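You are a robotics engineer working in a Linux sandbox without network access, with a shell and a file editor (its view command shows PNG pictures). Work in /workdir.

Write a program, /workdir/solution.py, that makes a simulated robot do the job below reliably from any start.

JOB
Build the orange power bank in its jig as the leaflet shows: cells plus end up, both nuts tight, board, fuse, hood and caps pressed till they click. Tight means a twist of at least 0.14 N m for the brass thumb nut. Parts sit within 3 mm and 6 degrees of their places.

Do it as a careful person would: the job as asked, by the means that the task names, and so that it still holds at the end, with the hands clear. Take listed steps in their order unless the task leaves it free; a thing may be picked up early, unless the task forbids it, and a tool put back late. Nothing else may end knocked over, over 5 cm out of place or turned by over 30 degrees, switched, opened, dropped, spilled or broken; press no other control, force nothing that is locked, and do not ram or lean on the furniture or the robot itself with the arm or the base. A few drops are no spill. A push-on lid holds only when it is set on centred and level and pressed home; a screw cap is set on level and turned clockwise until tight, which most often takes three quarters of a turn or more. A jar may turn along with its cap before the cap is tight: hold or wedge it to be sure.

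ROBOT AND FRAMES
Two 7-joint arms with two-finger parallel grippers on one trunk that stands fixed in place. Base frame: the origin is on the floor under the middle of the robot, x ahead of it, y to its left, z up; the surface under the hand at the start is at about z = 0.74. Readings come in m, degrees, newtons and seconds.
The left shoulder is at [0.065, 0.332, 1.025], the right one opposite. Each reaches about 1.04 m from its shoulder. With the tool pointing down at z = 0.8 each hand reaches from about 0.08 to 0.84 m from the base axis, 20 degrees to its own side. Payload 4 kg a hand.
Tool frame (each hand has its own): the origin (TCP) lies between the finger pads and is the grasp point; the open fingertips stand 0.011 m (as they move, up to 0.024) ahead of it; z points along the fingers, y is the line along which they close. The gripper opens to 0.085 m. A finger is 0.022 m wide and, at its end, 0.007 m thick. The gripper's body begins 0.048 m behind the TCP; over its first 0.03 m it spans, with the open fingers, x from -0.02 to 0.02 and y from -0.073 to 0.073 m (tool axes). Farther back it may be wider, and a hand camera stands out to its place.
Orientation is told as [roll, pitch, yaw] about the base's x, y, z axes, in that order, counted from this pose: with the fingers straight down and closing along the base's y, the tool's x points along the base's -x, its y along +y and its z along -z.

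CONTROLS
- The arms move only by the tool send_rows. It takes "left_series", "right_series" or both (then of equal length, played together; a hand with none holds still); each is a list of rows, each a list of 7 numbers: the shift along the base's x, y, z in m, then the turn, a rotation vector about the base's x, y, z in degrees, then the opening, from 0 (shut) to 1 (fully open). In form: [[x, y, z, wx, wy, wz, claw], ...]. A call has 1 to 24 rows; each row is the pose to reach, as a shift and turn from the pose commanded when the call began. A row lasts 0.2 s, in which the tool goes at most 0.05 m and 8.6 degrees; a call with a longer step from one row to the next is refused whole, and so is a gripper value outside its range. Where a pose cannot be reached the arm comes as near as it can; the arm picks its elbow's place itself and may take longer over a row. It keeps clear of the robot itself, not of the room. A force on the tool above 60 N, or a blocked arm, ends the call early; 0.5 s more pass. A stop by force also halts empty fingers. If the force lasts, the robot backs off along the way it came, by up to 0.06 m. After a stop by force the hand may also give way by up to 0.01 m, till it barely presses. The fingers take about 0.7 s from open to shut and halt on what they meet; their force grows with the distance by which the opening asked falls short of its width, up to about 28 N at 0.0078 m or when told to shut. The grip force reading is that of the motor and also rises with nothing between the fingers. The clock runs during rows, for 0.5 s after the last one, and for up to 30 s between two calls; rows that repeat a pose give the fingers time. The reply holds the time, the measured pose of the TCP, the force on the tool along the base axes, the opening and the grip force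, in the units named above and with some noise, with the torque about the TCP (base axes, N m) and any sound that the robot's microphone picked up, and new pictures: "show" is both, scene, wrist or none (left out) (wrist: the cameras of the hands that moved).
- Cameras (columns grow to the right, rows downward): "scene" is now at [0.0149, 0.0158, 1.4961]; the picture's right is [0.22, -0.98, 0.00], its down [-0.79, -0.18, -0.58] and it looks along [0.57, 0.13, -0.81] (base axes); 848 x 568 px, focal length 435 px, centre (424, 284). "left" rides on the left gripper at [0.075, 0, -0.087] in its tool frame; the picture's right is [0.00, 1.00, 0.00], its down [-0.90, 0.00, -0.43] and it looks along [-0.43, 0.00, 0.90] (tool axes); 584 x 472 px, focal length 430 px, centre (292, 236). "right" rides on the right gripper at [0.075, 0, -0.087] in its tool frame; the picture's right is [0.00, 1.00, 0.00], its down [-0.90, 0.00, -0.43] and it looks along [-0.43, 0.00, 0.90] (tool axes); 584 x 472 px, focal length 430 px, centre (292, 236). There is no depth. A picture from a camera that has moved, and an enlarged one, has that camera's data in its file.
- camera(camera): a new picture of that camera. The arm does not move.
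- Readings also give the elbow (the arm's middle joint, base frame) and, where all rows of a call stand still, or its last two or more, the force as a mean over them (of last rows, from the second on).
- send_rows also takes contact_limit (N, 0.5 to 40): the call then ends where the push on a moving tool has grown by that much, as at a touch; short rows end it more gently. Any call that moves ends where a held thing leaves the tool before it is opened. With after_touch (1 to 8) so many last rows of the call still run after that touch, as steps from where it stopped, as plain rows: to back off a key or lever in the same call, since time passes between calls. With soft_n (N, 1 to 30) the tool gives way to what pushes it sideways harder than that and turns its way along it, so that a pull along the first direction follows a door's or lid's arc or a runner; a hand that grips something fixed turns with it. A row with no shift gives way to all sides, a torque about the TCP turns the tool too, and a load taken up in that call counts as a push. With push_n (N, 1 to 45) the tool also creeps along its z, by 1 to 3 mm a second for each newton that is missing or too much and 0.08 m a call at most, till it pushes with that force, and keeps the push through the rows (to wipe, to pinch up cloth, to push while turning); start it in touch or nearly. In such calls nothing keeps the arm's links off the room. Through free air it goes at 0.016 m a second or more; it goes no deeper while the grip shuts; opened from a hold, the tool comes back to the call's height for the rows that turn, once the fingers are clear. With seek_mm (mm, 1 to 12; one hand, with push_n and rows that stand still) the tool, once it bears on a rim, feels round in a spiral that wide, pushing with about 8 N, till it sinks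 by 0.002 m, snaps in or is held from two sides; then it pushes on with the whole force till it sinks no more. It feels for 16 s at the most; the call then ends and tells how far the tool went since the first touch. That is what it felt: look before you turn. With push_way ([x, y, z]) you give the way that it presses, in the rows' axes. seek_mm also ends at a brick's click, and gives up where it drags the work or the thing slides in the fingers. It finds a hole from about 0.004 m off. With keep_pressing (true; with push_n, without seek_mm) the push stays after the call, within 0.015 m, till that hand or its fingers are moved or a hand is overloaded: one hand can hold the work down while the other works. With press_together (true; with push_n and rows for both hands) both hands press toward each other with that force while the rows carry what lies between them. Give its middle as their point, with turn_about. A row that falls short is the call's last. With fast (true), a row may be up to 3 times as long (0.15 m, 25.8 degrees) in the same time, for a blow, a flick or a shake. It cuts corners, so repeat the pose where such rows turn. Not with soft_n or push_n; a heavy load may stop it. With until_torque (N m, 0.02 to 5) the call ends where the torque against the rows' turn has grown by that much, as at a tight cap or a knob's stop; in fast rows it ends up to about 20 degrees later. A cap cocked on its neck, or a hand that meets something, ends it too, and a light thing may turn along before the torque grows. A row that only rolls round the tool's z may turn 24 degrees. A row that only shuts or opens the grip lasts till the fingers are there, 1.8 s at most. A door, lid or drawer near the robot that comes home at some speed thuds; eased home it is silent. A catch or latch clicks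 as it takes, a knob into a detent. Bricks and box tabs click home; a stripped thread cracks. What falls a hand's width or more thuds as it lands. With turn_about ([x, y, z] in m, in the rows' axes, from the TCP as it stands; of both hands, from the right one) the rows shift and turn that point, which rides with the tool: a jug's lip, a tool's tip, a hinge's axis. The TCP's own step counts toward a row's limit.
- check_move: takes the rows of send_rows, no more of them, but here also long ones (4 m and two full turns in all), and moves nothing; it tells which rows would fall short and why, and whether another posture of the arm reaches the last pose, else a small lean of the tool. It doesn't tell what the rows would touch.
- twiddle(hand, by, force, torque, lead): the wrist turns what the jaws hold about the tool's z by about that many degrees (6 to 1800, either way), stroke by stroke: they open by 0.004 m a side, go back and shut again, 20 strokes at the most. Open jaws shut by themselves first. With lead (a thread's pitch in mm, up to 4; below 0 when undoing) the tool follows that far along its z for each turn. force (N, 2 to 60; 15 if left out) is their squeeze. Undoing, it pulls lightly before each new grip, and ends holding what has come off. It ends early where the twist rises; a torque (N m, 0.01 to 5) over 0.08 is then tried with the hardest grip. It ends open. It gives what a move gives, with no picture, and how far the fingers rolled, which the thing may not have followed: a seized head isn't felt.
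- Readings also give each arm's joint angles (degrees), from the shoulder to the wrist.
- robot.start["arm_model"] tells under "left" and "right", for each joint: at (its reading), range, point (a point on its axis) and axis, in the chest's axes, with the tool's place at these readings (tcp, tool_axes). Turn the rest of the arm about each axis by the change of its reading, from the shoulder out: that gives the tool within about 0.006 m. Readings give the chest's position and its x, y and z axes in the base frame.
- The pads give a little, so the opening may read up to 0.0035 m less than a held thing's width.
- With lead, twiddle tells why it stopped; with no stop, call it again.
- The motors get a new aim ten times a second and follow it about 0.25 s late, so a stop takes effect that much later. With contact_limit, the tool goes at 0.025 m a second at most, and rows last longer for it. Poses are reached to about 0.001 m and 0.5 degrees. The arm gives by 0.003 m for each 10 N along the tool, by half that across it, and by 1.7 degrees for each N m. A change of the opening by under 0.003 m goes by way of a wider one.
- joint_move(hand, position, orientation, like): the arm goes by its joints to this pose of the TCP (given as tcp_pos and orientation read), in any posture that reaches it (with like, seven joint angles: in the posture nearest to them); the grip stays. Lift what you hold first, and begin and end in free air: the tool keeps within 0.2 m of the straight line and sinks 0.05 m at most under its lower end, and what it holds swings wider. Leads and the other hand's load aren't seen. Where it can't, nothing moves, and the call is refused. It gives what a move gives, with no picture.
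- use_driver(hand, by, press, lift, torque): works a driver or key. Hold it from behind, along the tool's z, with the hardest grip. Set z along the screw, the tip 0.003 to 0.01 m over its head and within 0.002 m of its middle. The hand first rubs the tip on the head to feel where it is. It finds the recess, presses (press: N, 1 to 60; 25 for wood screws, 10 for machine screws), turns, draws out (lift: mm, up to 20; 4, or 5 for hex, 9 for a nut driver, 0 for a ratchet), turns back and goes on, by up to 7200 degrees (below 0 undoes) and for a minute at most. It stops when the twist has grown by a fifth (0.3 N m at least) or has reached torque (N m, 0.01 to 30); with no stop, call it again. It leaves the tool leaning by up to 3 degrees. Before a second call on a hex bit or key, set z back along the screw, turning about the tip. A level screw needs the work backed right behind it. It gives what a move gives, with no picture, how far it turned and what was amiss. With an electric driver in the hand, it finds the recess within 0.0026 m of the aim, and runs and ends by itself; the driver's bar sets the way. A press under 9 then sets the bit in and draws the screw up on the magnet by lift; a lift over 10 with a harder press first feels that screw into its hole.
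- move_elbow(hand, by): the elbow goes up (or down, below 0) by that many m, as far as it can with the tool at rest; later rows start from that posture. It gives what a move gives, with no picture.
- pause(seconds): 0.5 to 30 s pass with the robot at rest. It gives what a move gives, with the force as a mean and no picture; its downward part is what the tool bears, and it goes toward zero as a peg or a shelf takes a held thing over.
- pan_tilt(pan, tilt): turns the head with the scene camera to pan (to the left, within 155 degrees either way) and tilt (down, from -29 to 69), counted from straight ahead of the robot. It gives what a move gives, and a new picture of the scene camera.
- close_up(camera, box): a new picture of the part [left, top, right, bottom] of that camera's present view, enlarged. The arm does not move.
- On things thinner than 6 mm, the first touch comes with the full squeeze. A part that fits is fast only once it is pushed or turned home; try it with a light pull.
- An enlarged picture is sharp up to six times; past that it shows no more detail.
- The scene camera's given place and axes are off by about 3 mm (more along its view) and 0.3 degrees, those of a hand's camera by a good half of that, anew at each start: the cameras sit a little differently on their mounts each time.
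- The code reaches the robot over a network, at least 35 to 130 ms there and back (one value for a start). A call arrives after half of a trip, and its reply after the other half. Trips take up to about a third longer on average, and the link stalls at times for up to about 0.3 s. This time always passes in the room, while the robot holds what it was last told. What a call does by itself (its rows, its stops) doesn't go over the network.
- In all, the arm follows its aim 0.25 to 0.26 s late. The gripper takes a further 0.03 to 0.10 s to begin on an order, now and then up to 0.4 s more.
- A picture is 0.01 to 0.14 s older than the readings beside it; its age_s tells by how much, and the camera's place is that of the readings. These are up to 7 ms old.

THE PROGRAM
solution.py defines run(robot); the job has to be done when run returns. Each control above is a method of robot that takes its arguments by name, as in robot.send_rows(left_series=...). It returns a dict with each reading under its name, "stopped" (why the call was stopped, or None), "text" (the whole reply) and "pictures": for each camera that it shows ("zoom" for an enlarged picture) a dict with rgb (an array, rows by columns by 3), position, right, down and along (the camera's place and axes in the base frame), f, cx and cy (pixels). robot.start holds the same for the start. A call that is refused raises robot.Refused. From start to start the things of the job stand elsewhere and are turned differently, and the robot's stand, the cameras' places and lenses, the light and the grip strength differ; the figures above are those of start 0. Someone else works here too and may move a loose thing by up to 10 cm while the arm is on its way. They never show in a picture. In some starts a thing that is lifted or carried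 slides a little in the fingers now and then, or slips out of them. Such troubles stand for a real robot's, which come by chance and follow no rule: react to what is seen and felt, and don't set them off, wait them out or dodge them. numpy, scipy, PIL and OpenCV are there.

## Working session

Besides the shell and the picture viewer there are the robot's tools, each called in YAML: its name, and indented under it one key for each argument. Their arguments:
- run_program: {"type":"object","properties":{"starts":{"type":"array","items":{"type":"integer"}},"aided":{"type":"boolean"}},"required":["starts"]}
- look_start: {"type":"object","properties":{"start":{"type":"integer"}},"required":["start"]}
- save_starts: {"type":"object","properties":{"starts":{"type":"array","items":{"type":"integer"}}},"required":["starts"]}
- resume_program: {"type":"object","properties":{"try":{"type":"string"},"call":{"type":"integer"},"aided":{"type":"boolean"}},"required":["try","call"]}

Start 0 reads:
time_s: 0.0
left_tcp_pos: [0.2737, 0.2579, 1.005]
left_orientation: [0.0, 0.0, 0.0]
left_force: [-0.6, 0.6, -0.9]
left_ft_torque: [-0.02, 0.0, 0.04]
left_opening: 0.0849
left_grasp_force: 0.1
left_joint angles: [68.6, -13.4, 40.6, 123.3, 9.4, 67.2, 147.5]
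left_elbow: [0.0326, 0.4192, 1.4349]
right_tcp_pos: [0.3763, -0.0012, 1.0931]
right_orientation: [0.0, 0.0, 0.0]
right_force: [-1.4, 0.0, -0.2]
right_ft_torque: [0.0, 0.0, 0.04]
right_opening: 0.0852
right_grasp_force: 0.2
right_joint angles: [46.5, 19.7, 0.8, 73.6, -0.3, 86.7, 134.3]
right_elbow: [0.1627, -0.231, 1.4232]
chest position: [0.0, -0.0, 1.0248]
chest axes: [[1.0, 0.0, 0.0], [0.0, 1.0, 0.0], [0.0, 0.0, 1.0]]
head pan, tilt: [12.5, 54.5]
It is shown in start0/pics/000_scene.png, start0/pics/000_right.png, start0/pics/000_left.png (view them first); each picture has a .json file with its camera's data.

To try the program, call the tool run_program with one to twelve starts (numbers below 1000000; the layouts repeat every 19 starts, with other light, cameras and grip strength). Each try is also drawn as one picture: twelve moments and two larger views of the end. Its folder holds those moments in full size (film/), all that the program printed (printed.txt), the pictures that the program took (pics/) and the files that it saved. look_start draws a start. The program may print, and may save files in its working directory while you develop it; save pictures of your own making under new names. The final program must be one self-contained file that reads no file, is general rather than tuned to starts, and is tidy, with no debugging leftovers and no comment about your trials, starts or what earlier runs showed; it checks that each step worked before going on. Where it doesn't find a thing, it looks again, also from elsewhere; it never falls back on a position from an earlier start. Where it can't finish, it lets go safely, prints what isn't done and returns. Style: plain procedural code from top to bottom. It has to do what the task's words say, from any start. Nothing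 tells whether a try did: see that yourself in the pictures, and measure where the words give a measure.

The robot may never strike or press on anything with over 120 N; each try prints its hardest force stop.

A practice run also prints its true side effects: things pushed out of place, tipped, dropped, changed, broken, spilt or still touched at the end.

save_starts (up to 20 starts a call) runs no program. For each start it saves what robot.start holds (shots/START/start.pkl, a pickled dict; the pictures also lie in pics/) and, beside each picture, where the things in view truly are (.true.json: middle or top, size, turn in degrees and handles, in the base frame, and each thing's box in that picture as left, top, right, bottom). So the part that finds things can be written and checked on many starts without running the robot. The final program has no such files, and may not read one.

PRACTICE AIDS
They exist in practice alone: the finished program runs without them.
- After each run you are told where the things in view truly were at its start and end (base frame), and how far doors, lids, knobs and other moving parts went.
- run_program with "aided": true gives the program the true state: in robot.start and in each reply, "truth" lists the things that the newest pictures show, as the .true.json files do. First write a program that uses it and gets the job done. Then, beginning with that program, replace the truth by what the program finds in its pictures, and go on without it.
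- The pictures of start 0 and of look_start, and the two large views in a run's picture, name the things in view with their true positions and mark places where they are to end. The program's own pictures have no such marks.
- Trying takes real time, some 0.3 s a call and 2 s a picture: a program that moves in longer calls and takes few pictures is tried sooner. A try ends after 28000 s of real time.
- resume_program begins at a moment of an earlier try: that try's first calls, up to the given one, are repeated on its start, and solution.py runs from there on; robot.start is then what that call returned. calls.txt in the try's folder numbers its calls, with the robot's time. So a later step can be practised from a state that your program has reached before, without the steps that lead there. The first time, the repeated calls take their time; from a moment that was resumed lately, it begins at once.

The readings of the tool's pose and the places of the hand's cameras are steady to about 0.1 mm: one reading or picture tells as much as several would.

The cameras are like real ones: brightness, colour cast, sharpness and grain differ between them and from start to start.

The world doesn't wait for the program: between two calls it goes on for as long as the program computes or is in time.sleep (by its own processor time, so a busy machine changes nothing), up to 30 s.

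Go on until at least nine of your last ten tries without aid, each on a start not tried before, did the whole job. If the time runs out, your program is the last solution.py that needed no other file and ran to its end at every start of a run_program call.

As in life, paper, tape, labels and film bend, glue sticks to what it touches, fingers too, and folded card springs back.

```bash
cd /workdir; ls -laR . | head -50; for f in start0/pics/*.json; do echo $f; cat $f; echo; done; nproc; free -g; python3 -c "import sys,numpy,scipy,cv2,PIL; print(sys.version,numpy.__version__,scipy.__version__,cv2.__version__,PIL.__version__)"
```

```text
.:
total 16
drwxr-xr-x  4 agent agent 4096 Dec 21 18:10 .
drwxr-xr-x 22 root  root  4096 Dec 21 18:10 ..
drwxr-xr-x  2 agent agent 4096 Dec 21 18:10 pics
drwxr-xr-x  3 agent agent 4096 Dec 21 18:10 start0

./pics:
total 8
drwxr-xr-x 2 agent agent 4096 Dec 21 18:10 .
drwxr-xr-x 4 agent agent 4096 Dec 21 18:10 ..

./start0:
total 12
drwxr-xr-x 3 agent agent 4096 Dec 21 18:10 .
drwxr-xr-x 4 agent agent 4096 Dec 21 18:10 ..
drwxr-xr-x 2 agent agent 4096 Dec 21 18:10 pics

./start0/pics:
total 1324
drwxr-xr-x 2 agent agent   4096 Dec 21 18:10 .
drwxr-xr-x 3 agent agent   4096 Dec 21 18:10 ..
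-rw-r--r-- 1 agent agent    195 Jan  1  1970 000_left.json
-rw-r--r-- 1 agent agent 308525 Jan  1  1970 000_left.png
-rw-r--r-- 1 agent agent    193 Jan  1  1970 000_right.json
-rw-r--r-- 1 agent agent 345612 Jan  1  1970 000_right.png
-rw-r--r-- 1 agent agent    198 Jan  1  1970 000_scene.json
-rw-r--r-- 1 agent agent 672625 Jan  1  1970 000_scene.png
start0/pics/000_left.json
{"position": [0.199, 0.2582, 1.0922], "right": [-0.0007, 1.0, -0.0009], "down": [0.9021, 0.001, 0.4315], "along": [0.4315, -0.0005, -0.9021], "f": 430.3, "cx": 292.0, "cy": 236.0, "age_s": 0.105}
start0/pics/000_right.json
{"position": [0.3014, -0.0017, 1.18], "right": [-0.0008, 1.0, -0.0002], "down": [0.9023, 0.0008, 0.431], "along": [0.431, 0.0002, -0.9023], "f": 430.3, "cx": 292.0, "cy": 236.0, "age_s": 0.093}
start0/pics/000_scene.json
{"position": [0.0149, 0.0158, 1.4961], "right": [0.2171, -0.9762, 0.0], "down": [-0.7944, -0.1767, -0.5811], "along": [0.5673, 0.1262, -0.8138], "f": 434.7, "cx": 424.0, "cy": 284.0, "age_s": 0.097}
2
               total        used        free      shared  buff/cache   available
Mem:               3           0           3           0           0           3
Swap:              0           0           0
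3.13.15 (main, Aug  5 2026, 12:25:43) [GCC 15.3.0] 2.3.5 1.16.1 4.12.0 12.3.0
```

View /workdir/start0/pics/000_scene.png

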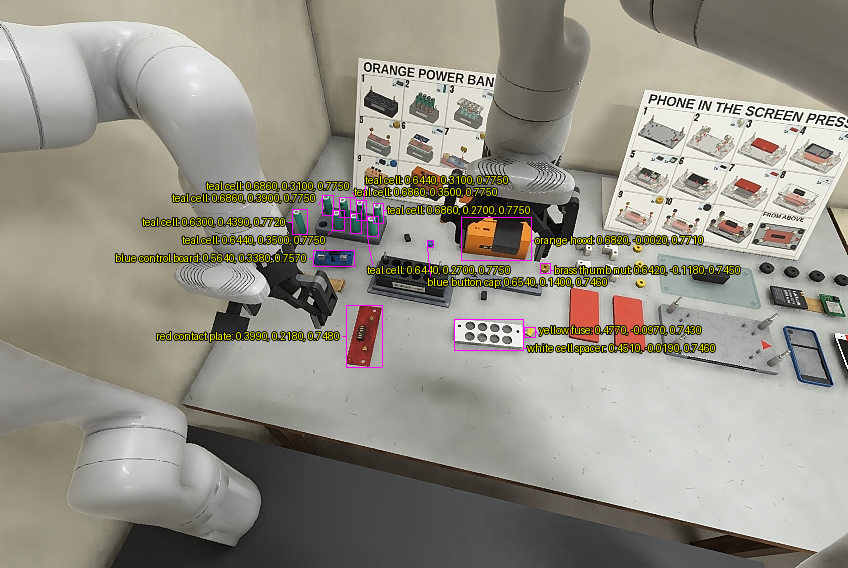

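View /workdir/start0/pics/000_right.png

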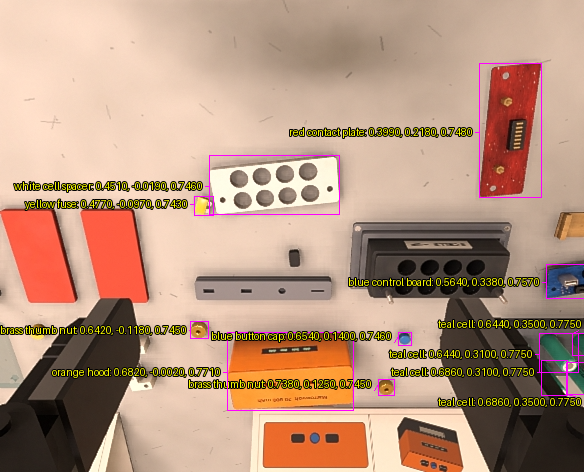

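View /workdir/start0/pics/000_left.png

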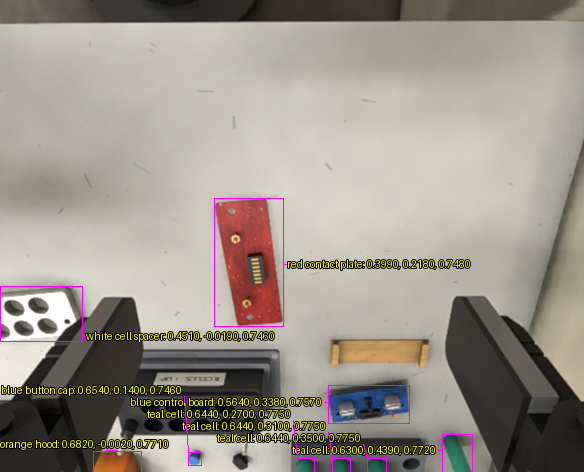

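save_starts:
  starts: [0,1,2,3,4,5,6,7,8,9,10,11,12,13,14,15,16,17,18]

```text
shots/0: start.pkl, pics/000_scene.true.json, pics/000_right.true.json, pics/000_left.true.json
shots/1: start.pkl, pics/000_scene.true.json, pics/000_right.true.json, pics/000_left.true.json
shots/2: start.pkl, pics/000_scene.true.json, pics/000_right.true.json, pics/000_left.true.json
shots/3: start.pkl, pics/000_scene.true.json, pics/000_right.true.json, pics/000_left.true.json
shots/4: start.pkl, pics/000_scene.true.json, pics/000_right.true.json, pics/000_left.true.json
shots/5: start.pkl, pics/000_scene.true.json, pics/000_right.true.json, pics/000_left.true.json
shots/6: start.pkl, pics/000_scene.true.json, pics/000_right.true.json, pics/000_left.true.json
shots/7: start.pkl, pics/000_scene.true.json, pics/000_right.true.json, pics/000_left.true.json
shots/8: start.pkl, pics/000_scene.true.json, pics/000_right.true.json, pics/000_left.true.json
shots/9: start.pkl, pics/000_scene.true.json, pics/000_right.true.json, pics/000_left.true.json
shots/10: start.pkl, pics/000_scene.true.json, pics/000_right.true.json, pics/000_left.true.json
shots/11: start.pkl, pics/000_scene.true.json, pics/000_right.true.json, pics/000_left.true.json
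shots/12: start.pkl, pics/000_scene.true.json, pics/000_right.true.json, pics/000_left.true.json
shots/13: start.pkl, pics/000_scene.true.json, pics/000_right.true.json, pics/000_left.true.json
shots/14: start.pkl, pics/000_scene.true.json, pics/000_right.true.json, pics/000_left.true.json
shots/15: start.pkl, pics/000_scene.true.json, pics/000_right.true.json, pics/000_left.true.json
shots/16: start.pkl, pics/000_scene.true.json, pics/000_right.true.json, pics/000_left.true.json
shots/17: start.pkl, pics/000_scene.true.json, pics/000_right.true.json, pics/000_left.true.json
shots/18: start.pkl, pics/000_scene.true.json, pics/000_right.true.json, pics/000_left.true.json
```

look_start:
  start: 1

```text
time_s: 0.0
left_tcp_pos: [0.4104, 0.4741, 1.1056]
left_orientation: [0.0, 0.0, 0.0]
left_force: [0.6, 0.0, 0.5]
left_ft_torque: [-0.01, 0.02, 0.0]
left_opening: 0.085
left_grasp_force: 0.0
left_joint angles: [22.5, 11.8, 56.6, 87.1, -9.8, 86.4, -145.8]
left_elbow: [0.1469, 0.3027, 1.4361]
right_tcp_pos: [0.3748, 0.0337, 1.0523]
right_orientation: [0.1, 0.0, 0.0]
right_force: [0.0, -0.3, 0.5]
right_ft_torque: [0.04, -0.03, 0.01]
right_opening: 0.0853
right_grasp_force: 0.0
right_joint angles: [49.0, 23.8, 0.0, 74.9, 0.0, 81.2, 131.1]
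right_elbow: [0.1749, -0.2052, 1.41]
chest position: [-0.0001, -0.0001, 1.0247]
chest axes: [[1.0, 0.0004, 0.0], [-0.0004, 1.0, 0.0], [0.0, 0.0, 1.0]]
head pan, tilt: [17.3, 51.2]
pictures: runs/002_start1/pics/000_scene.png, runs/002_start1/pics/000_right.png, runs/002_start1/pics/000_left.png
```

```bash
cd /workdir; cat shots/0/pics/000_scene.true.json; echo; cat shots/0/pics/000_right.true.json; echo; python3 -c "
import pickle
s=pickle.load(open('shots/0/start.pkl','rb'))
for k,v in s.items():
    if k=='pictures':
        for c,p in v.items(): print(c,{a:(b if a!='rgb' else b.shape) for a,b in p.items()})
    else: print(k,':',repr(v))
"
```

```text
{"time_s": 0.0, "things": [{"name": "teal cell", "centre": [0.686, 0.39, 0.775], "size": [0.018, 0.018, 0.065], "yaw": -130.0, "tilt": 0, "foot_top_z": [0.743, 0.808], "box": [322, 195, 333, 215]}, {"name": "teal cell", "centre": [0.686, 0.35, 0.775], "size": [0.018, 0.018, 0.065], "yaw": -93.0, "tilt": 0, "foot_top_z": [0.743, 0.808], "box": [339, 197, 350, 217]}, {"name": "teal cell", "centre": [0.686, 0.31, 0.775], "size": [0.018, 0.018, 0.065], "yaw": -56.0, "tilt": 0, "foot_top_z": [0.743, 0.808], "box": [356, 200, 366, 220]}, {"name": "teal cell", "centre": [0.686, 0.27, 0.775], "size": [0.018, 0.018, 0.065], "yaw": -19.0, "tilt": 0, "foot_top_z": [0.743, 0.808], "box": [373, 203, 383, 223]}, {"name": "teal cell", "centre": [0.63, 0.439, 0.772], "size": [0.018, 0.018, 0.065], "yaw": 158.0, "tilt": 0, "foot_top_z": [0.74, 0.805], "box": [292, 209, 307, 234]}, {"name": "teal cell", "centre": [0.644, 0.35, 0.775], "size": [0.018, 0.018, 0.065], "yaw": 55.0, "tilt": 0, "foot_top_z": [0.743, 0.808], "box": [332, 210, 344, 230]}, {"name": "teal cell", "centre": [0.644, 0.31, 0.775], "size": [0.018, 0.018, 0.065], "yaw":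 92.0, "tilt": 0, "foot_top_z": [0.743, 0.808], "box": [350, 213, 361, 233]}, {"name": "teal cell", "centre": [0.644, 0.27, 0.775], "size": [0.018, 0.018, 0.065], "yaw": 129.0, "tilt": 0, "foot_top_z": [0.743, 0.808], "box": [367, 216, 378, 236]}, {"name": "white cell spacer", "centre": [0.451, -0.019, 0.746], "size": [0.132, 0.049, 0.011], "yaw": -84.0, "tilt": 0, "foot_top_z": [0.74, 0.751], "box": [454, 319, 523, 350]}, {"name": "red contact plate", "centre": [0.399, 0.218, 0.748], "size": [0.132, 0.046, 0.016], "yaw": -175.0, "tilt": 0, "foot_top_z": [0.74, 0.755], "box": [346, 305, 382, 367]}, {"name": "brass thumb nut", "centre": [0.738, 0.125, 0.745], "size": [0.02, 0.02, 0.01], "yaw": 82.0, "tilt": 0, "foot_top_z": [0.74, 0.75]}, {"name": "brass thumb nut", "centre": [0.642, -0.118, 0.745], "size": [0.02, 0.02, 0.01], "yaw": -170.0, "tilt": 0, "foot_top_z": [0.74, 0.75], "box": [540, 263, 550, 273]}, {"name": "blue control board", "centre": [0.564, 0.338, 0.757], "size": [0.084, 0.04, 0.017], "yaw": -79.0, "tilt": 0, "foot_top_z": [0.749, 0.766], "box": [313, 250, 354, 266]}, {"name": "yellow fuse", "centre": [0.477, -0.097, 0.743], "size": [0.019, 0.006, 0.016], "yaw": -20.0, "tilt": 90, "foot_top_z": [0.74, 0.745], "box": [524, 327, 535, 337]}, {"name": "orange hood", "centre": [0.682, -0.002, 0.771], "size": [0.144, 0.058, 0.063], "yaw": -86.0, "tilt": 0, "foot_top_z": [0.74, 0.803], "box": [461, 217, 531, 260]}, {"name": "blue button cap", "centre": [0.654, 0.14, 0.746], "size": [0.014, 0.014, 0.011], "yaw": -62.0, "tilt": 0, "foot_top_z": [0.74, 0.751], "box": [427, 240, 433, 247]}]}
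{"time_s": 0.0, "things": [{"name": "teal cell", "centre": [0.686, 0.39, 0.775], "size": [0.018, 0.018, 0.065], "yaw": -130.0, "tilt": 0, "foot_top_z": [0.743, 0.808]}, {"name": "teal cell", "centre": [0.686, 0.35, 0.775], "size": [0.018, 0.018, 0.065], "yaw": -93.0, "tilt": 0, "foot_top_z": [0.743, 0.808], "box": [566, 362, 584, 394]}, {"name": "teal cell", "centre": [0.686, 0.31, 0.775], "size": [0.018, 0.018, 0.065], "yaw": -56.0, "tilt": 0, "foot_top_z": [0.743, 0.808], "box": [541, 360, 567, 395]}, {"name": "teal cell", "centre": [0.686, 0.27, 0.775], "size": [0.018, 0.018, 0.065], "yaw": -19.0, "tilt": 0, "foot_top_z": [0.743, 0.808]}, {"name": "teal cell", "centre": [0.63, 0.439, 0.772], "size": [0.018, 0.018, 0.065], "yaw": 158.0, "tilt": 0, "foot_top_z": [0.74, 0.805]}, {"name": "teal cell", "centre": [0.644, 0.35, 0.775], "size": [0.018, 0.018, 0.065], "yaw": 55.0, "tilt": 0, "foot_top_z": [0.743, 0.808], "box": [572, 333, 584, 355]}, {"name": "teal cell", "centre": [0.644, 0.31, 0.775], "size": [0.018, 0.018, 0.065], "yaw": 92.0, "tilt": 0, "foot_top_z": [0.743, 0.808], "box": [539, 333, 578, 372]}, {"name": "teal cell", "centre": [0.644, 0.27, 0.775], "size": [0.018, 0.018, 0.065], "yaw": 129.0, "tilt": 0, "foot_top_z": [0.743, 0.808]}, {"name": "white cell spacer", "centre": [0.451, -0.019, 0.746], "size": [0.132, 0.049, 0.011], "yaw": -84.0, "tilt": 0, "foot_top_z": [0.74, 0.751], "box": [209, 155, 339, 214]}, {"name": "red contact plate", "centre": [0.399, 0.218, 0.748], "size": [0.132, 0.046, 0.016], "yaw": -175.0, "tilt": 0, "foot_top_z": [0.74, 0.755], "box": [479, 63, 541, 197]}, {"name": "brass thumb nut", "centre": [0.738, 0.125, 0.745], "size": [0.02, 0.02, 0.01], "yaw": 82.0, "tilt": 0, "foot_top_z": [0.74, 0.75], "box": [378, 379, 394, 395]}, {"name":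 "brass thumb nut", "centre": [0.642, -0.118, 0.745], "size": [0.02, 0.02, 0.01], "yaw": -170.0, "tilt": 0, "foot_top_z": [0.74, 0.75], "box": [190, 321, 208, 338]}, {"name": "blue control board", "centre": [0.564, 0.338, 0.757], "size": [0.084, 0.04, 0.017], "yaw": -79.0, "tilt": 0, "foot_top_z": [0.749, 0.766], "box": [546, 264, 584, 298]}, {"name": "yellow fuse", "centre": [0.477, -0.097, 0.743], "size": [0.019, 0.006, 0.016], "yaw": -20.0, "tilt": 90, "foot_top_z": [0.74, 0.745], "box": [194, 196, 213, 215]}, {"name": "orange hood", "centre": [0.682, -0.002, 0.771], "size": [0.144, 0.058, 0.063], "yaw": -86.0, "tilt": 0, "foot_top_z": [0.74, 0.803], "box": [227, 332, 353, 410]}, {"name": "blue button cap", "centre": [0.654, 0.14, 0.746], "size": [0.014, 0.014, 0.011], "yaw": -62.0, "tilt": 0, "foot_top_z": [0.74, 0.751], "box": [398, 332, 411, 345]}]}
stopped : None
text : 'time_s: 0.0\nleft_tcp_pos: [0.2737, 0.2579, 1.005]\nleft_orientation: [0.0, 0.0, 0.0]\nleft_force: [-0.6, 0.6, -0.9]\nleft_ft_torque: [-0.02, 0.0, 0.04]\nleft_opening: 0.0849\nleft_grasp_force: 0.1\nleft_joint angles: [68.6, -13.4, 40.6, 123.3, 9.4, 67.2, 147.5]\nleft_elbow: [0.0326, 0.4192, 1.4349]\nright_tcp_pos: [0.3763, -0.0012, 1.0931]\nright_orientation: [0.0, 0.0, 0.0]\nright_force: [-1.4, 0.0, -0.2]\nright_ft_torque: [0.0, 0.0, 0.04]\nright_opening: 0.0852\nright_grasp_force: 0.2\nright_joint angles: [46.5, 19.7, 0.8, 73.6, -0.3, 86.7, 134.3]\nright_elbow: [0.1627, -0.231, 1.4232]\nchest position: [0.0, -0.0, 1.0248]\nchest axes: [[1.0, 0.0, 0.0], [0.0, 1.0, 0.0], [0.0, 0.0, 1.0]]\nhead pan, tilt: [12.5, 54.5]'
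time_s : 0.0
left_tcp_pos : [0.2737, 0.2579, 1.005]
left_orientation : [0.0, 0.0, 0.0]
left_force : [-0.6, 0.6, -0.9]
left_ft_torque : [-0.02, 0.0, 0.04]
left_opening : 0.0849
left_grasp_force : 0.1
left_joint angles : [68.6, -13.4, 40.6, 123.3, 9.4, 67.2, 147.5]
left_elbow : [0.0326, 0.4192, 1.4349]
right_tcp_pos : [0.3763, -0.0012, 1.0931]
right_orientation : [0.0, 0.0, 0.0]
right_force : [-1.4, 0.0, -0.2]
right_ft_torque : [0.0, 0.0, 0.04]
right_opening : 0.0852
right_grasp_force : 0.2
right_joint angles : [46.5, 19.7, 0.8, 73.6, -0.3, 86.7, 134.3]
right_elbow : [0.1627, -0.231, 1.4232]
chest position : [0.0, -0.0, 1.0248]
chest axes : [[1.0, 0.0, 0.0], [0.0, 1.0, 0.0], [0.0, 0.0, 1.0]]
head pan, tilt : [12.5, 54.5]
scene {'position': array([0.0149, 0.0158, 1.4961]), 'right': array([ 0.2171, -0.9762,  0.    ]), 'down': array([-0.7944, -0.1767, -0.5811]), 'along': array([ 0.5673,  0.1262, -0.8138]), 'f': 434.7, 'cx': 424.0, 'cy': 284.0, 'age_s': 0.097, 'rgb': (568, 848, 3)}
right {'position': array([ 0.3014, -0.0017,  1.18  ]), 'right': array([-8.e-04,  1.e+00, -2.e-04]), 'down': array([9.023e-01, 8.000e-04, 4.310e-01]), 'along': array([ 4.310e-01,  2.000e-04, -9.023e-01]), 'f': 430.3, 'cx': 292.0, 'cy': 236.0, 'age_s': 0.093, 'rgb': (472, 584, 3)}
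left {'position': array([0.199 , 0.2582, 1.0922]), 'right': array([-7.e-04,  1.e+00, -9.e-04]), 'down': array([0.9021, 0.001 , 0.4315]), 'along': array([ 4.315e-01, -5.000e-04, -9.021e-01]), 'f': 430.3, 'cx': 292.0, 'cy': 236.0, 'age_s': 0.105, 'rgb': (472, 584, 3)}
arm_model : {'left': {'at': [68.6, -13.4, 40.56, 123.29, 9.4, 67.2, 147.54], 'range': [[-175.0, 175.0], [-126.0, 126.0], [-175.0, 175.0], [2.0, 145.0], [-175.0, 175.0], [-117.0, 117.0], [-175.0, 175.0]], 'point': [[0.06, 0.33, -0.1284], [0.065, 0.332, 0.0], [0.0531, 0.3797, 0.2047], [0.0323, 0.4196, 0.4103], [0.1914, 0.3108, 0.3306], [0.2737, 0.2582, 0.2896], [0.2738, 0.258, 0.1222]], 'axis': [[0.0, 0.0, -1.0], [0.931, 0.3649, 0.0], [-0.0846, 0.2158, 0.9728], [0.4765, 0.8662, -0.1507], [0.7779, -0.4952, -0.3867], [0.537, 0.8436, -0.0001], [0.0006, -0.0005, -1.0]], 'slides': [False, False, False, False, False, False, False], 'tcp': [0.2738, 0.2579, -0.0199], 'tool_axes': [[-1.0, 0.0003, -0.0006], [0.0003, 1.0, -0.0005], [0.0006, -0.0005, -1.0]]}, 'right': {'at': [46.5, 19.75, 0.85, 73.59, -0.29, 86.67, 134.31], 'range': [[-175.0, 175.0], [-126.0, 126.0], [-175.0, 175.0], [2.0, 145.0], [-175.0, 175.0], [-117.0, 117.0], [-175.0, 175.0]], 'point': [[0.06, -0.33, -0.1284], [0.0639, -0.3337, 0.0], [0.1174, -0.2865, 0.198], [0.1618, -0.2305, 0.396], [0.3026, -0.0772, 0.3838], [0.3763, -0.0014, 0.3777], [0.3762, -0.0012, 0.2102]], 'axis': [[0.0, 0.0, 1.0], [-0.7254, 0.6883, 0.0], [-0.2326, -0.2451, -0.9412], [-0.7158, 0.6983, -0.005], [-0.6974, -0.7144, 0.0582], [-0.7156, 0.6985, 0.0], [0.0001, 0.0, 1.0]], 'slides': [False, False, False, False, False, False, False], 'tcp': [0.3762, -0.0012, 0.0682], 'tool_axes': [[-1.0, 0.0001, 0.0001], [0.0001, 1.0, 0.0], [-0.0001, 0.0, -1.0]]}}
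```

View /workdir/runs/002_start1/pics/000_scene.png

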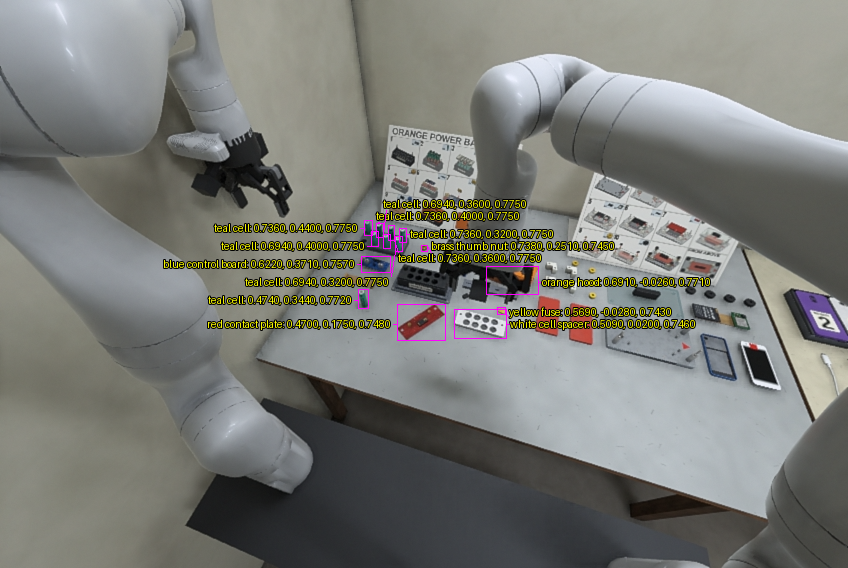

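```bash
cd /workdir; cat > solution.py <<'EOF'
import numpy as np, pickle
from PIL import Image
def run(robot):
    print(robot.start.get('truth'))
    print([a for a in dir(robot) if not a.startswith('_')])
    r=robot.joint_move(hand='right', position=[0.3,-0.35,1.1], orientation=[0,0,0]); print(r['text'])
    r=robot.joint_move(hand='left', position=[0.2,0.45,1.1], orientation=[0,0,0]); print(r['text'])
    r=robot.camera(camera='scene'); print(r['text'])
    print(r.keys())
    for box in ([350,50,550,210],[350,70,450,140],[420,70,530,150],[350,130,450,200],[420,130,530,210],[280,180,420,290],[360,220,470,320],[440,200,570,310],[330,290,440,380],[440,280,550,360]):
        r=robot.close_up(camera='scene', box=box); print(r['text']); p=r['pictures']['zoom']; print({k:(v if k!='rgb' else v.shape) for k,v in p.items()})
EOF
```

```text
(no output)
```

run_program:
  starts: [0]
  aided: true

```text
start 0: the program ran to its end; ended at 7 s after 13 calls; force stops 0; side effects: none; picture: runs/003_start0/film.png
truly, at the start (base frame, m): teal cell middle [0.686, 0.39, 0.775], turned -130.0 degrees; teal cell middle [0.686, 0.35, 0.775], turned -93.0 degrees; teal cell middle [0.686, 0.31, 0.775], turned -56.0 degrees; teal cell middle [0.686, 0.27, 0.775], turned -19.0 degrees; teal cell middle [0.63, 0.439, 0.772], turned 158.0 degrees; teal cell middle [0.644, 0.35, 0.775], turned 55.0 degrees; teal cell middle [0.644, 0.31, 0.775], turned 92.0 degrees; teal cell middle [0.644, 0.27, 0.775], turned 129.0 degrees; white cell spacer middle [0.451, -0.019, 0.746], turned -84.0 degrees; red contact plate middle [0.399, 0.218, 0.748], turned -175.0 degrees; brass thumb nut middle [0.738, 0.125, 0.745], turned 82.0 degrees; brass thumb nut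 middle [0.642, -0.118, 0.745], turned -170.0 degrees; blue control board middle [0.564, 0.338, 0.757], turned -79.0 degrees; yellow fuse middle [0.477, -0.097, 0.743], turned -20.0 degrees; orange hood middle [0.682, -0.002, 0.771], turned -86.0 degrees; blue button cap middle [0.654, 0.14, 0.746], turned -62.0 degrees
truly, at the end (base frame, m): teal cell middle [0.686, 0.39, 0.775], turned -130.0 degrees; teal cell middle [0.686, 0.35, 0.775], turned -93.0 degrees; teal cell middle [0.686, 0.31, 0.775], turned -56.0 degrees; teal cell middle [0.686, 0.27, 0.775], turned -19.0 degrees; teal cell middle [0.63, 0.439, 0.772], turned 158.0 degrees; teal cell middle [0.644, 0.35, 0.775], turned 55.0 degrees; teal cell middle [0.644, 0.31, 0.775], turned 92.0 degrees; teal cell middle [0.644, 0.27, 0.775], turned 129.0 degrees; white cell spacer middle [0.451, -0.019, 0.746], turned -84.0 degrees; red contact plate middle [0.399, 0.218, 0.748], turned -175.0 degrees; brass thumb nut middle [0.738, 0.125, 0.745], turned 82.0 degrees; brass thumb nut middle [0.642, -0.118, 0.745], turned -170.0 degrees; blue control board middle [0.564, 0.338, 0.757], turned -79.0 degrees; yellow fuse middle [0.477, -0.097, 0.743], turned -20.0 degrees; orange hood middle [0.682, -0.002, 0.771], turned -86.0 degrees; blue button cap middle [0.654, 0.14, 0.746], turned -62.0 degrees
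, 'f': 3527.5, 'cx': 618.7, 'cy': 1736.5, 'age_s': 0.118, 'rgb': (568, 848, 3)}
7.10 times; it has an f, cx and cy of its own
{'position': array([0.0149, 0.0158, 1.4961]), 'right': array([ 0.2171, -0.9762,  0.    ]), 'down': array([-0.7944, -0.1767, -0.5811]), 'along': array([ 0.5673,  0.1262, -0.8138]), 'f': 3086.6, 'cx': 61.9, 'cy': 1519.4, 'age_s': 0.092, 'rgb': (568, 848, 3)}
8.11 times; it has an f, cx and cy of its own
{'position': array([0.0149, 0.0158, 1.4961]), 'right': array([ 0.2171, -0.9762,  0.    ]), 'down': array([-0.7944, -0.1767, -0.5811]), 'along': array([ 0.5673,  0.1262, -0.8138]), 'f': 3527.5, 'cx': 618.7, 'cy': 1249.6, 'age_s': 0.109, 'rgb': (568, 848, 3)}
7.10 times; it has an f, cx and cy of its own
{'position': array([0.0149, 0.0158, 1.4961]), 'right': array([ 0.2171, -0.9762,  0.    ]), 'down': array([-0.7944, -0.1767, -0.5811]), 'along': array([ 0.5673,  0.1262, -0.8138]), 'f': 3086.6, 'cx': 61.9, 'cy': 1093.4, 'age_s': 0.093, 'rgb': (568, 848, 3)}
5.16 times; it has an f, cx and cy of its own
{'position': array([0.0149, 0.0158, 1.4961]), 'right': array([ 0.2171, -0.9762,  0.    ]), 'down': array([-0.7944, -0.1767, -0.5811]), 'along': array([ 0.5673,  0.1262, -0.8138]), 'f': 2244.8, 'cx': 806.1, 'cy': 537.0, 'age_s': 0.101, 'rgb': (568, 848, 3)}
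5.68 times; it has an f, cx and cy of its own
{'position': array([0.0149, 0.0158, 1.4961]), 'right': array([ 0.2171, -0.9762,  0.    ]), 'down': array([-0.7944, -0.1767, -0.5811]), 'along': array([ 0.5673,  0.1262, -0.8138]), 'f': 2469.3, 'cx': 475.1, 'cy': 363.5, 'age_s': 0.108, 'rgb': (568, 848, 3)}
5.16 times; it has an f, cx and cy of its own
{'position': array([0.0149, 0.0158, 1.4961]), 'right': array([ 0.2171, -0.9762,  0.    ]), 'down': array([-0.7944, -0.1767, -0.5811]), 'along': array([ 0.5673,  0.1262, -0.8138]), 'f': 2244.8, 'cx': 5.7, 'cy': 433.7, 'age_s': 0.105, 'rgb': (568, 848, 3)}
6.31 times; it has an f, cx and cy of its own
{'position': array([0.0149, 0.0158, 1.4961]), 'right': array([ 0.2171, -0.9762,  0.    ]), 'down': array([-0.7944, -0.1767, -0.5811]), 'along': array([ 0.5673,  0.1262, -0.8138]), 'f': 2743.6, 'cx': 670.1, 'cy': -37.9, 'age_s': 0.113, 'rgb': (568, 848, 3)}
7.10 times; it has an f, cx and cy of its own
{'position': array([0.0149, 0.0158, 1.4961]), 'right': array([ 0.2171, -0.9762,  0.    ]), 'down': array([-0.7944, -0.1767, -0.5811]), 'along': array([ 0.5673,  0.1262, -0.8138]), 'f': 3086.6, 'cx': -80.1, 'cy': 28.4, 'age_s': 0.1, 'rgb': (568, 848, 3)}
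```

```bash
cd /workdir; ls -R runs/003_start0; cat runs/003_start0/calls.txt; head -c 7000 runs/003_start0/printed.txt | tail -c 4500
```

```text
runs/003_start0:
calls.txt
film
film.png
pics
printed.txt
solution.py

runs/003_start0/film:
00_0s.png
01_0s.png
02_5s.png
03_5s.png
04_5s.png
05_5s.png
06_5s.png
07_5s.png
08_5s.png
09_5s.png
10_7s.png
11_7s.png

runs/003_start0/pics:
000_left.json
000_left.png
000_right.json
000_right.png
000_scene.json
000_scene.png
004_scene.json
004_scene.png
005_zoom.json
005_zoom.png
006_zoom.json
006_zoom.png
007_zoom.json
007_zoom.png
008_zoom.json
008_zoom.png
009_zoom.json
009_zoom.png
010_zoom.json
010_zoom.png
011_zoom.json
011_zoom.png
012_zoom.json
012_zoom.png
013_zoom.json
013_zoom.png
014_zoom.json
014_zoom.png
1 3.1 s joint_move
2 5.3 s joint_move
3 5.4 s camera
4 5.6 s close_up
5 5.8 s close_up
6 5.9 s close_up
7 6.0 s close_up
8 6.2 s close_up
9 6.3 s close_up
10 6.5 s close_up
11 6.6 s close_up
12 6.8 s close_up
13 6.9 s close_up
p_force: 0.0
left_joint angles: [68.6, -13.4, 40.6, 123.3, 9.4, 67.2, 147.5]
left_elbow: [0.0326, 0.4192, 1.4349]
right_tcp_pos: [0.2999, -0.3504, 1.0998]
right_orientation: [0.0, 0.0, -0.1]
right_force: [-0.4, 0.1, -0.8]
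right_ft_torque: [0.04, 0.01, -0.02]
right_opening: 0.0852
right_grasp_force: 0.1
right_joint angles: [82.8, -29.3, 51.8, 106.6, 22.7, 92.3, 145.9]
right_elbow: [0.0456, -0.5308, 1.3908]
chest position: [0.0, -0.0, 1.0248]
chest axes: [[1.0, 0.0, 0.0], [0.0, 1.0, 0.0], [0.0, 0.0, 1.0]]
head pan, tilt: [12.5, 54.5]
time_s: 5.3
left_tcp_pos: [0.2658, 0.2842, 1.0231]
left_orientation: [2.4, 1.0, -1.7]
left_force: [-0.9, 0.3, 0.1]
left_ft_torque: [-0.04, 0.0, 0.01]
left_opening: 0.0849
left_grasp_force: 0.0
left_joint angles: [62.8, -15.2, 36.3, 121.2, 11.2, 73.4, 150.7]
left_elbow: [0.013, 0.4277, 1.4299]
right_tcp_pos: [0.2999, -0.3501, 1.1]
right_orientation: [-0.1, 0.0, -0.1]
right_force: [0.0, -0.9, -1.0]
right_ft_torque: [-0.02, 0.0, 0.0]
right_opening: 0.0852
right_grasp_force: 0.1
right_joint angles: [82.8, -29.2, 51.7, 106.6, 22.6, 92.3, 145.9]
right_elbow: [0.0401, -0.529, 1.3955]
the left upper arm leant on something, up to 80 N
chest position: [0.0, 0.0001, 1.0248]
chest axes: [[1.0, 0.0, 0.0], [0.0, 1.0, -0.0001], [0.0, 0.0001, 1.0]]
head pan, tilt: [12.5, 54.5]
hardest press of base, trunk or arm so far: 77 N
stops so far: 1
stopped (left hand): the arm was blocked (upper arm on something outside); the commanded pose is now the measured one
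taken
dict_keys(['stopped', 'text', 'taken', 'truth', 'pictures'])
3.55 times; it has an f, cx and cy of its own
{'position': array([0.0149, 0.0158, 1.4961]), 'right': array([ 0.2171, -0.9761,  0.    ]), 'down': array([-0.7944, -0.1767, -0.5811]), 'along': array([ 0.5673,  0.1262, -0.8138]), 'f': 1543.3, 'cx': 331.7, 'cy': 830.7, 'age_s': 0.114, 'rgb': (568, 848, 3)}
8.11 times; it has an f, cx and cy of its own
{'position': array([0.0149, 0.0158, 1.4961]), 'right': array([ 0.2171, -0.9761,  0.    ]), 'down': array([-0.7944, -0.1767, -0.5811]), 'along': array([ 0.5673,  0.1262, -0.8138]), 'f': 3527.5, 'cx': 618.7, 'cy': 1736.5, 'age_s': 0.118, 'rgb': (568, 848, 3)}
7.10 times; it has an f, cx and cy of its own
{'position': array([0.0149, 0.0158, 1.4961]), 'right': array([ 0.2171, -0.9762,  0.    ]), 'down': array([-0.7944, -0.1767, -0.5811]), 'along': array([ 0.5673,  0.1262, -0.8138]), 'f': 3086.6, 'cx': 61.9, 'cy': 1519.4, 'age_s': 0.092, 'rgb': (568, 848, 3)}
8.11 times; it has an f, cx and cy of its own
{'position': array([0.0149, 0.0158, 1.4961]), 'right': array([ 0.2171, -0.9762,  0.    ]), 'down': array([-0.7944, -0.1767, -0.5811]), 'along': array([ 0.5673,  0.1262, -0.8138]), 'f': 3527.5, 'cx': 618.7, 'cy': 1249.6, 'age_s': 0.109, 'rgb': (568, 848, 3)}
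7.10 times; it has an f, cx and cy of its own
{'position': array([0.0149, 0.0158, 1.4961]), 'right': array([ 0.2171, -0.9762,  0.    ]), 'down': array([-0.7944, -0.1767, -0.5811]), 'along': array([ 0.5673,  0.1262, -0.8138]), 'f': 3086.6, 'cx': 61.9, 'cy': 1093.4, 'age_s': 0.093, 'rgb': (568, 848, 3)}
5.16 times; it has an f, cx and cy of its own
{'position': array([0.0149, 0.0158, 1.4961]), 'right': array([ 0.2171, -0.9762,  0.    ]), 'down': array([-0.7944, -0.1767, -0.5811]), 'along': array([ 0.5673,  0.1262, -0.8138]), 'f': 2244.8, 'cx': 806.1, 'cy': 537.0, 'age_s': 0.101, 'rgb': (568, 848, 3)}
5.68 times; it has an f, cx and cy of its own
{'position': array([0.0149, 0.0158, 1.4961]), 'right': array([ 0.2171, -0.9762,  0.    ]), 'down': array([-0.7944, -0.1767, -0.5811]), 'along': array([ 0.5673,  0.1262, -0.8138]), 'f': 2469.3, 'cx': 475.1, 'cy': 363.5, 'age_s': 0.108, 'rgb': (568, 848, 3)}
5.16 times; it has an f, cx and cy of its own
{'position': array([0.0149, 0.0158, 1.4961]), 'right': array([ 0.2171, -0.9762,  0.    ]), 'down': array([-0.7944, -0.1767, -0.5811]), 'along': array([ 0.5673,  0.1262, -0.8138]), 'f': 2244.8, 'cx': 5.7, 'cy': 433.7, 'age_s': 0.105, 'rgb': (568, 848, 3)}
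6.31 times; it has an f, cx and cy of its own
{'position': array([0.0149, 0.0158, 1.4961]), 'right': array([ 0.2171, -0.9762,  0.    ]), 'down': array([-0.7944, -0.1767, -0.5811]), 'along': array([ 0.5673,  0.1262, -0.8138]), 'f': 2743.6, 'cx': 670.1, 'cy': -37.9, 'age_s': 0.113, 'rgb': (568, 848, 3)}
7.10 times; it has an f, cx and cy of its own
{'position': array([0.0149, 0.0158, 1.4961]), 'right': array([ 0.2171, -0.9762,  0.    ]), 'down': array([-0.7944, -0.1767, -0.5811]), 'along': array([ 0.5673,  0.1262
```

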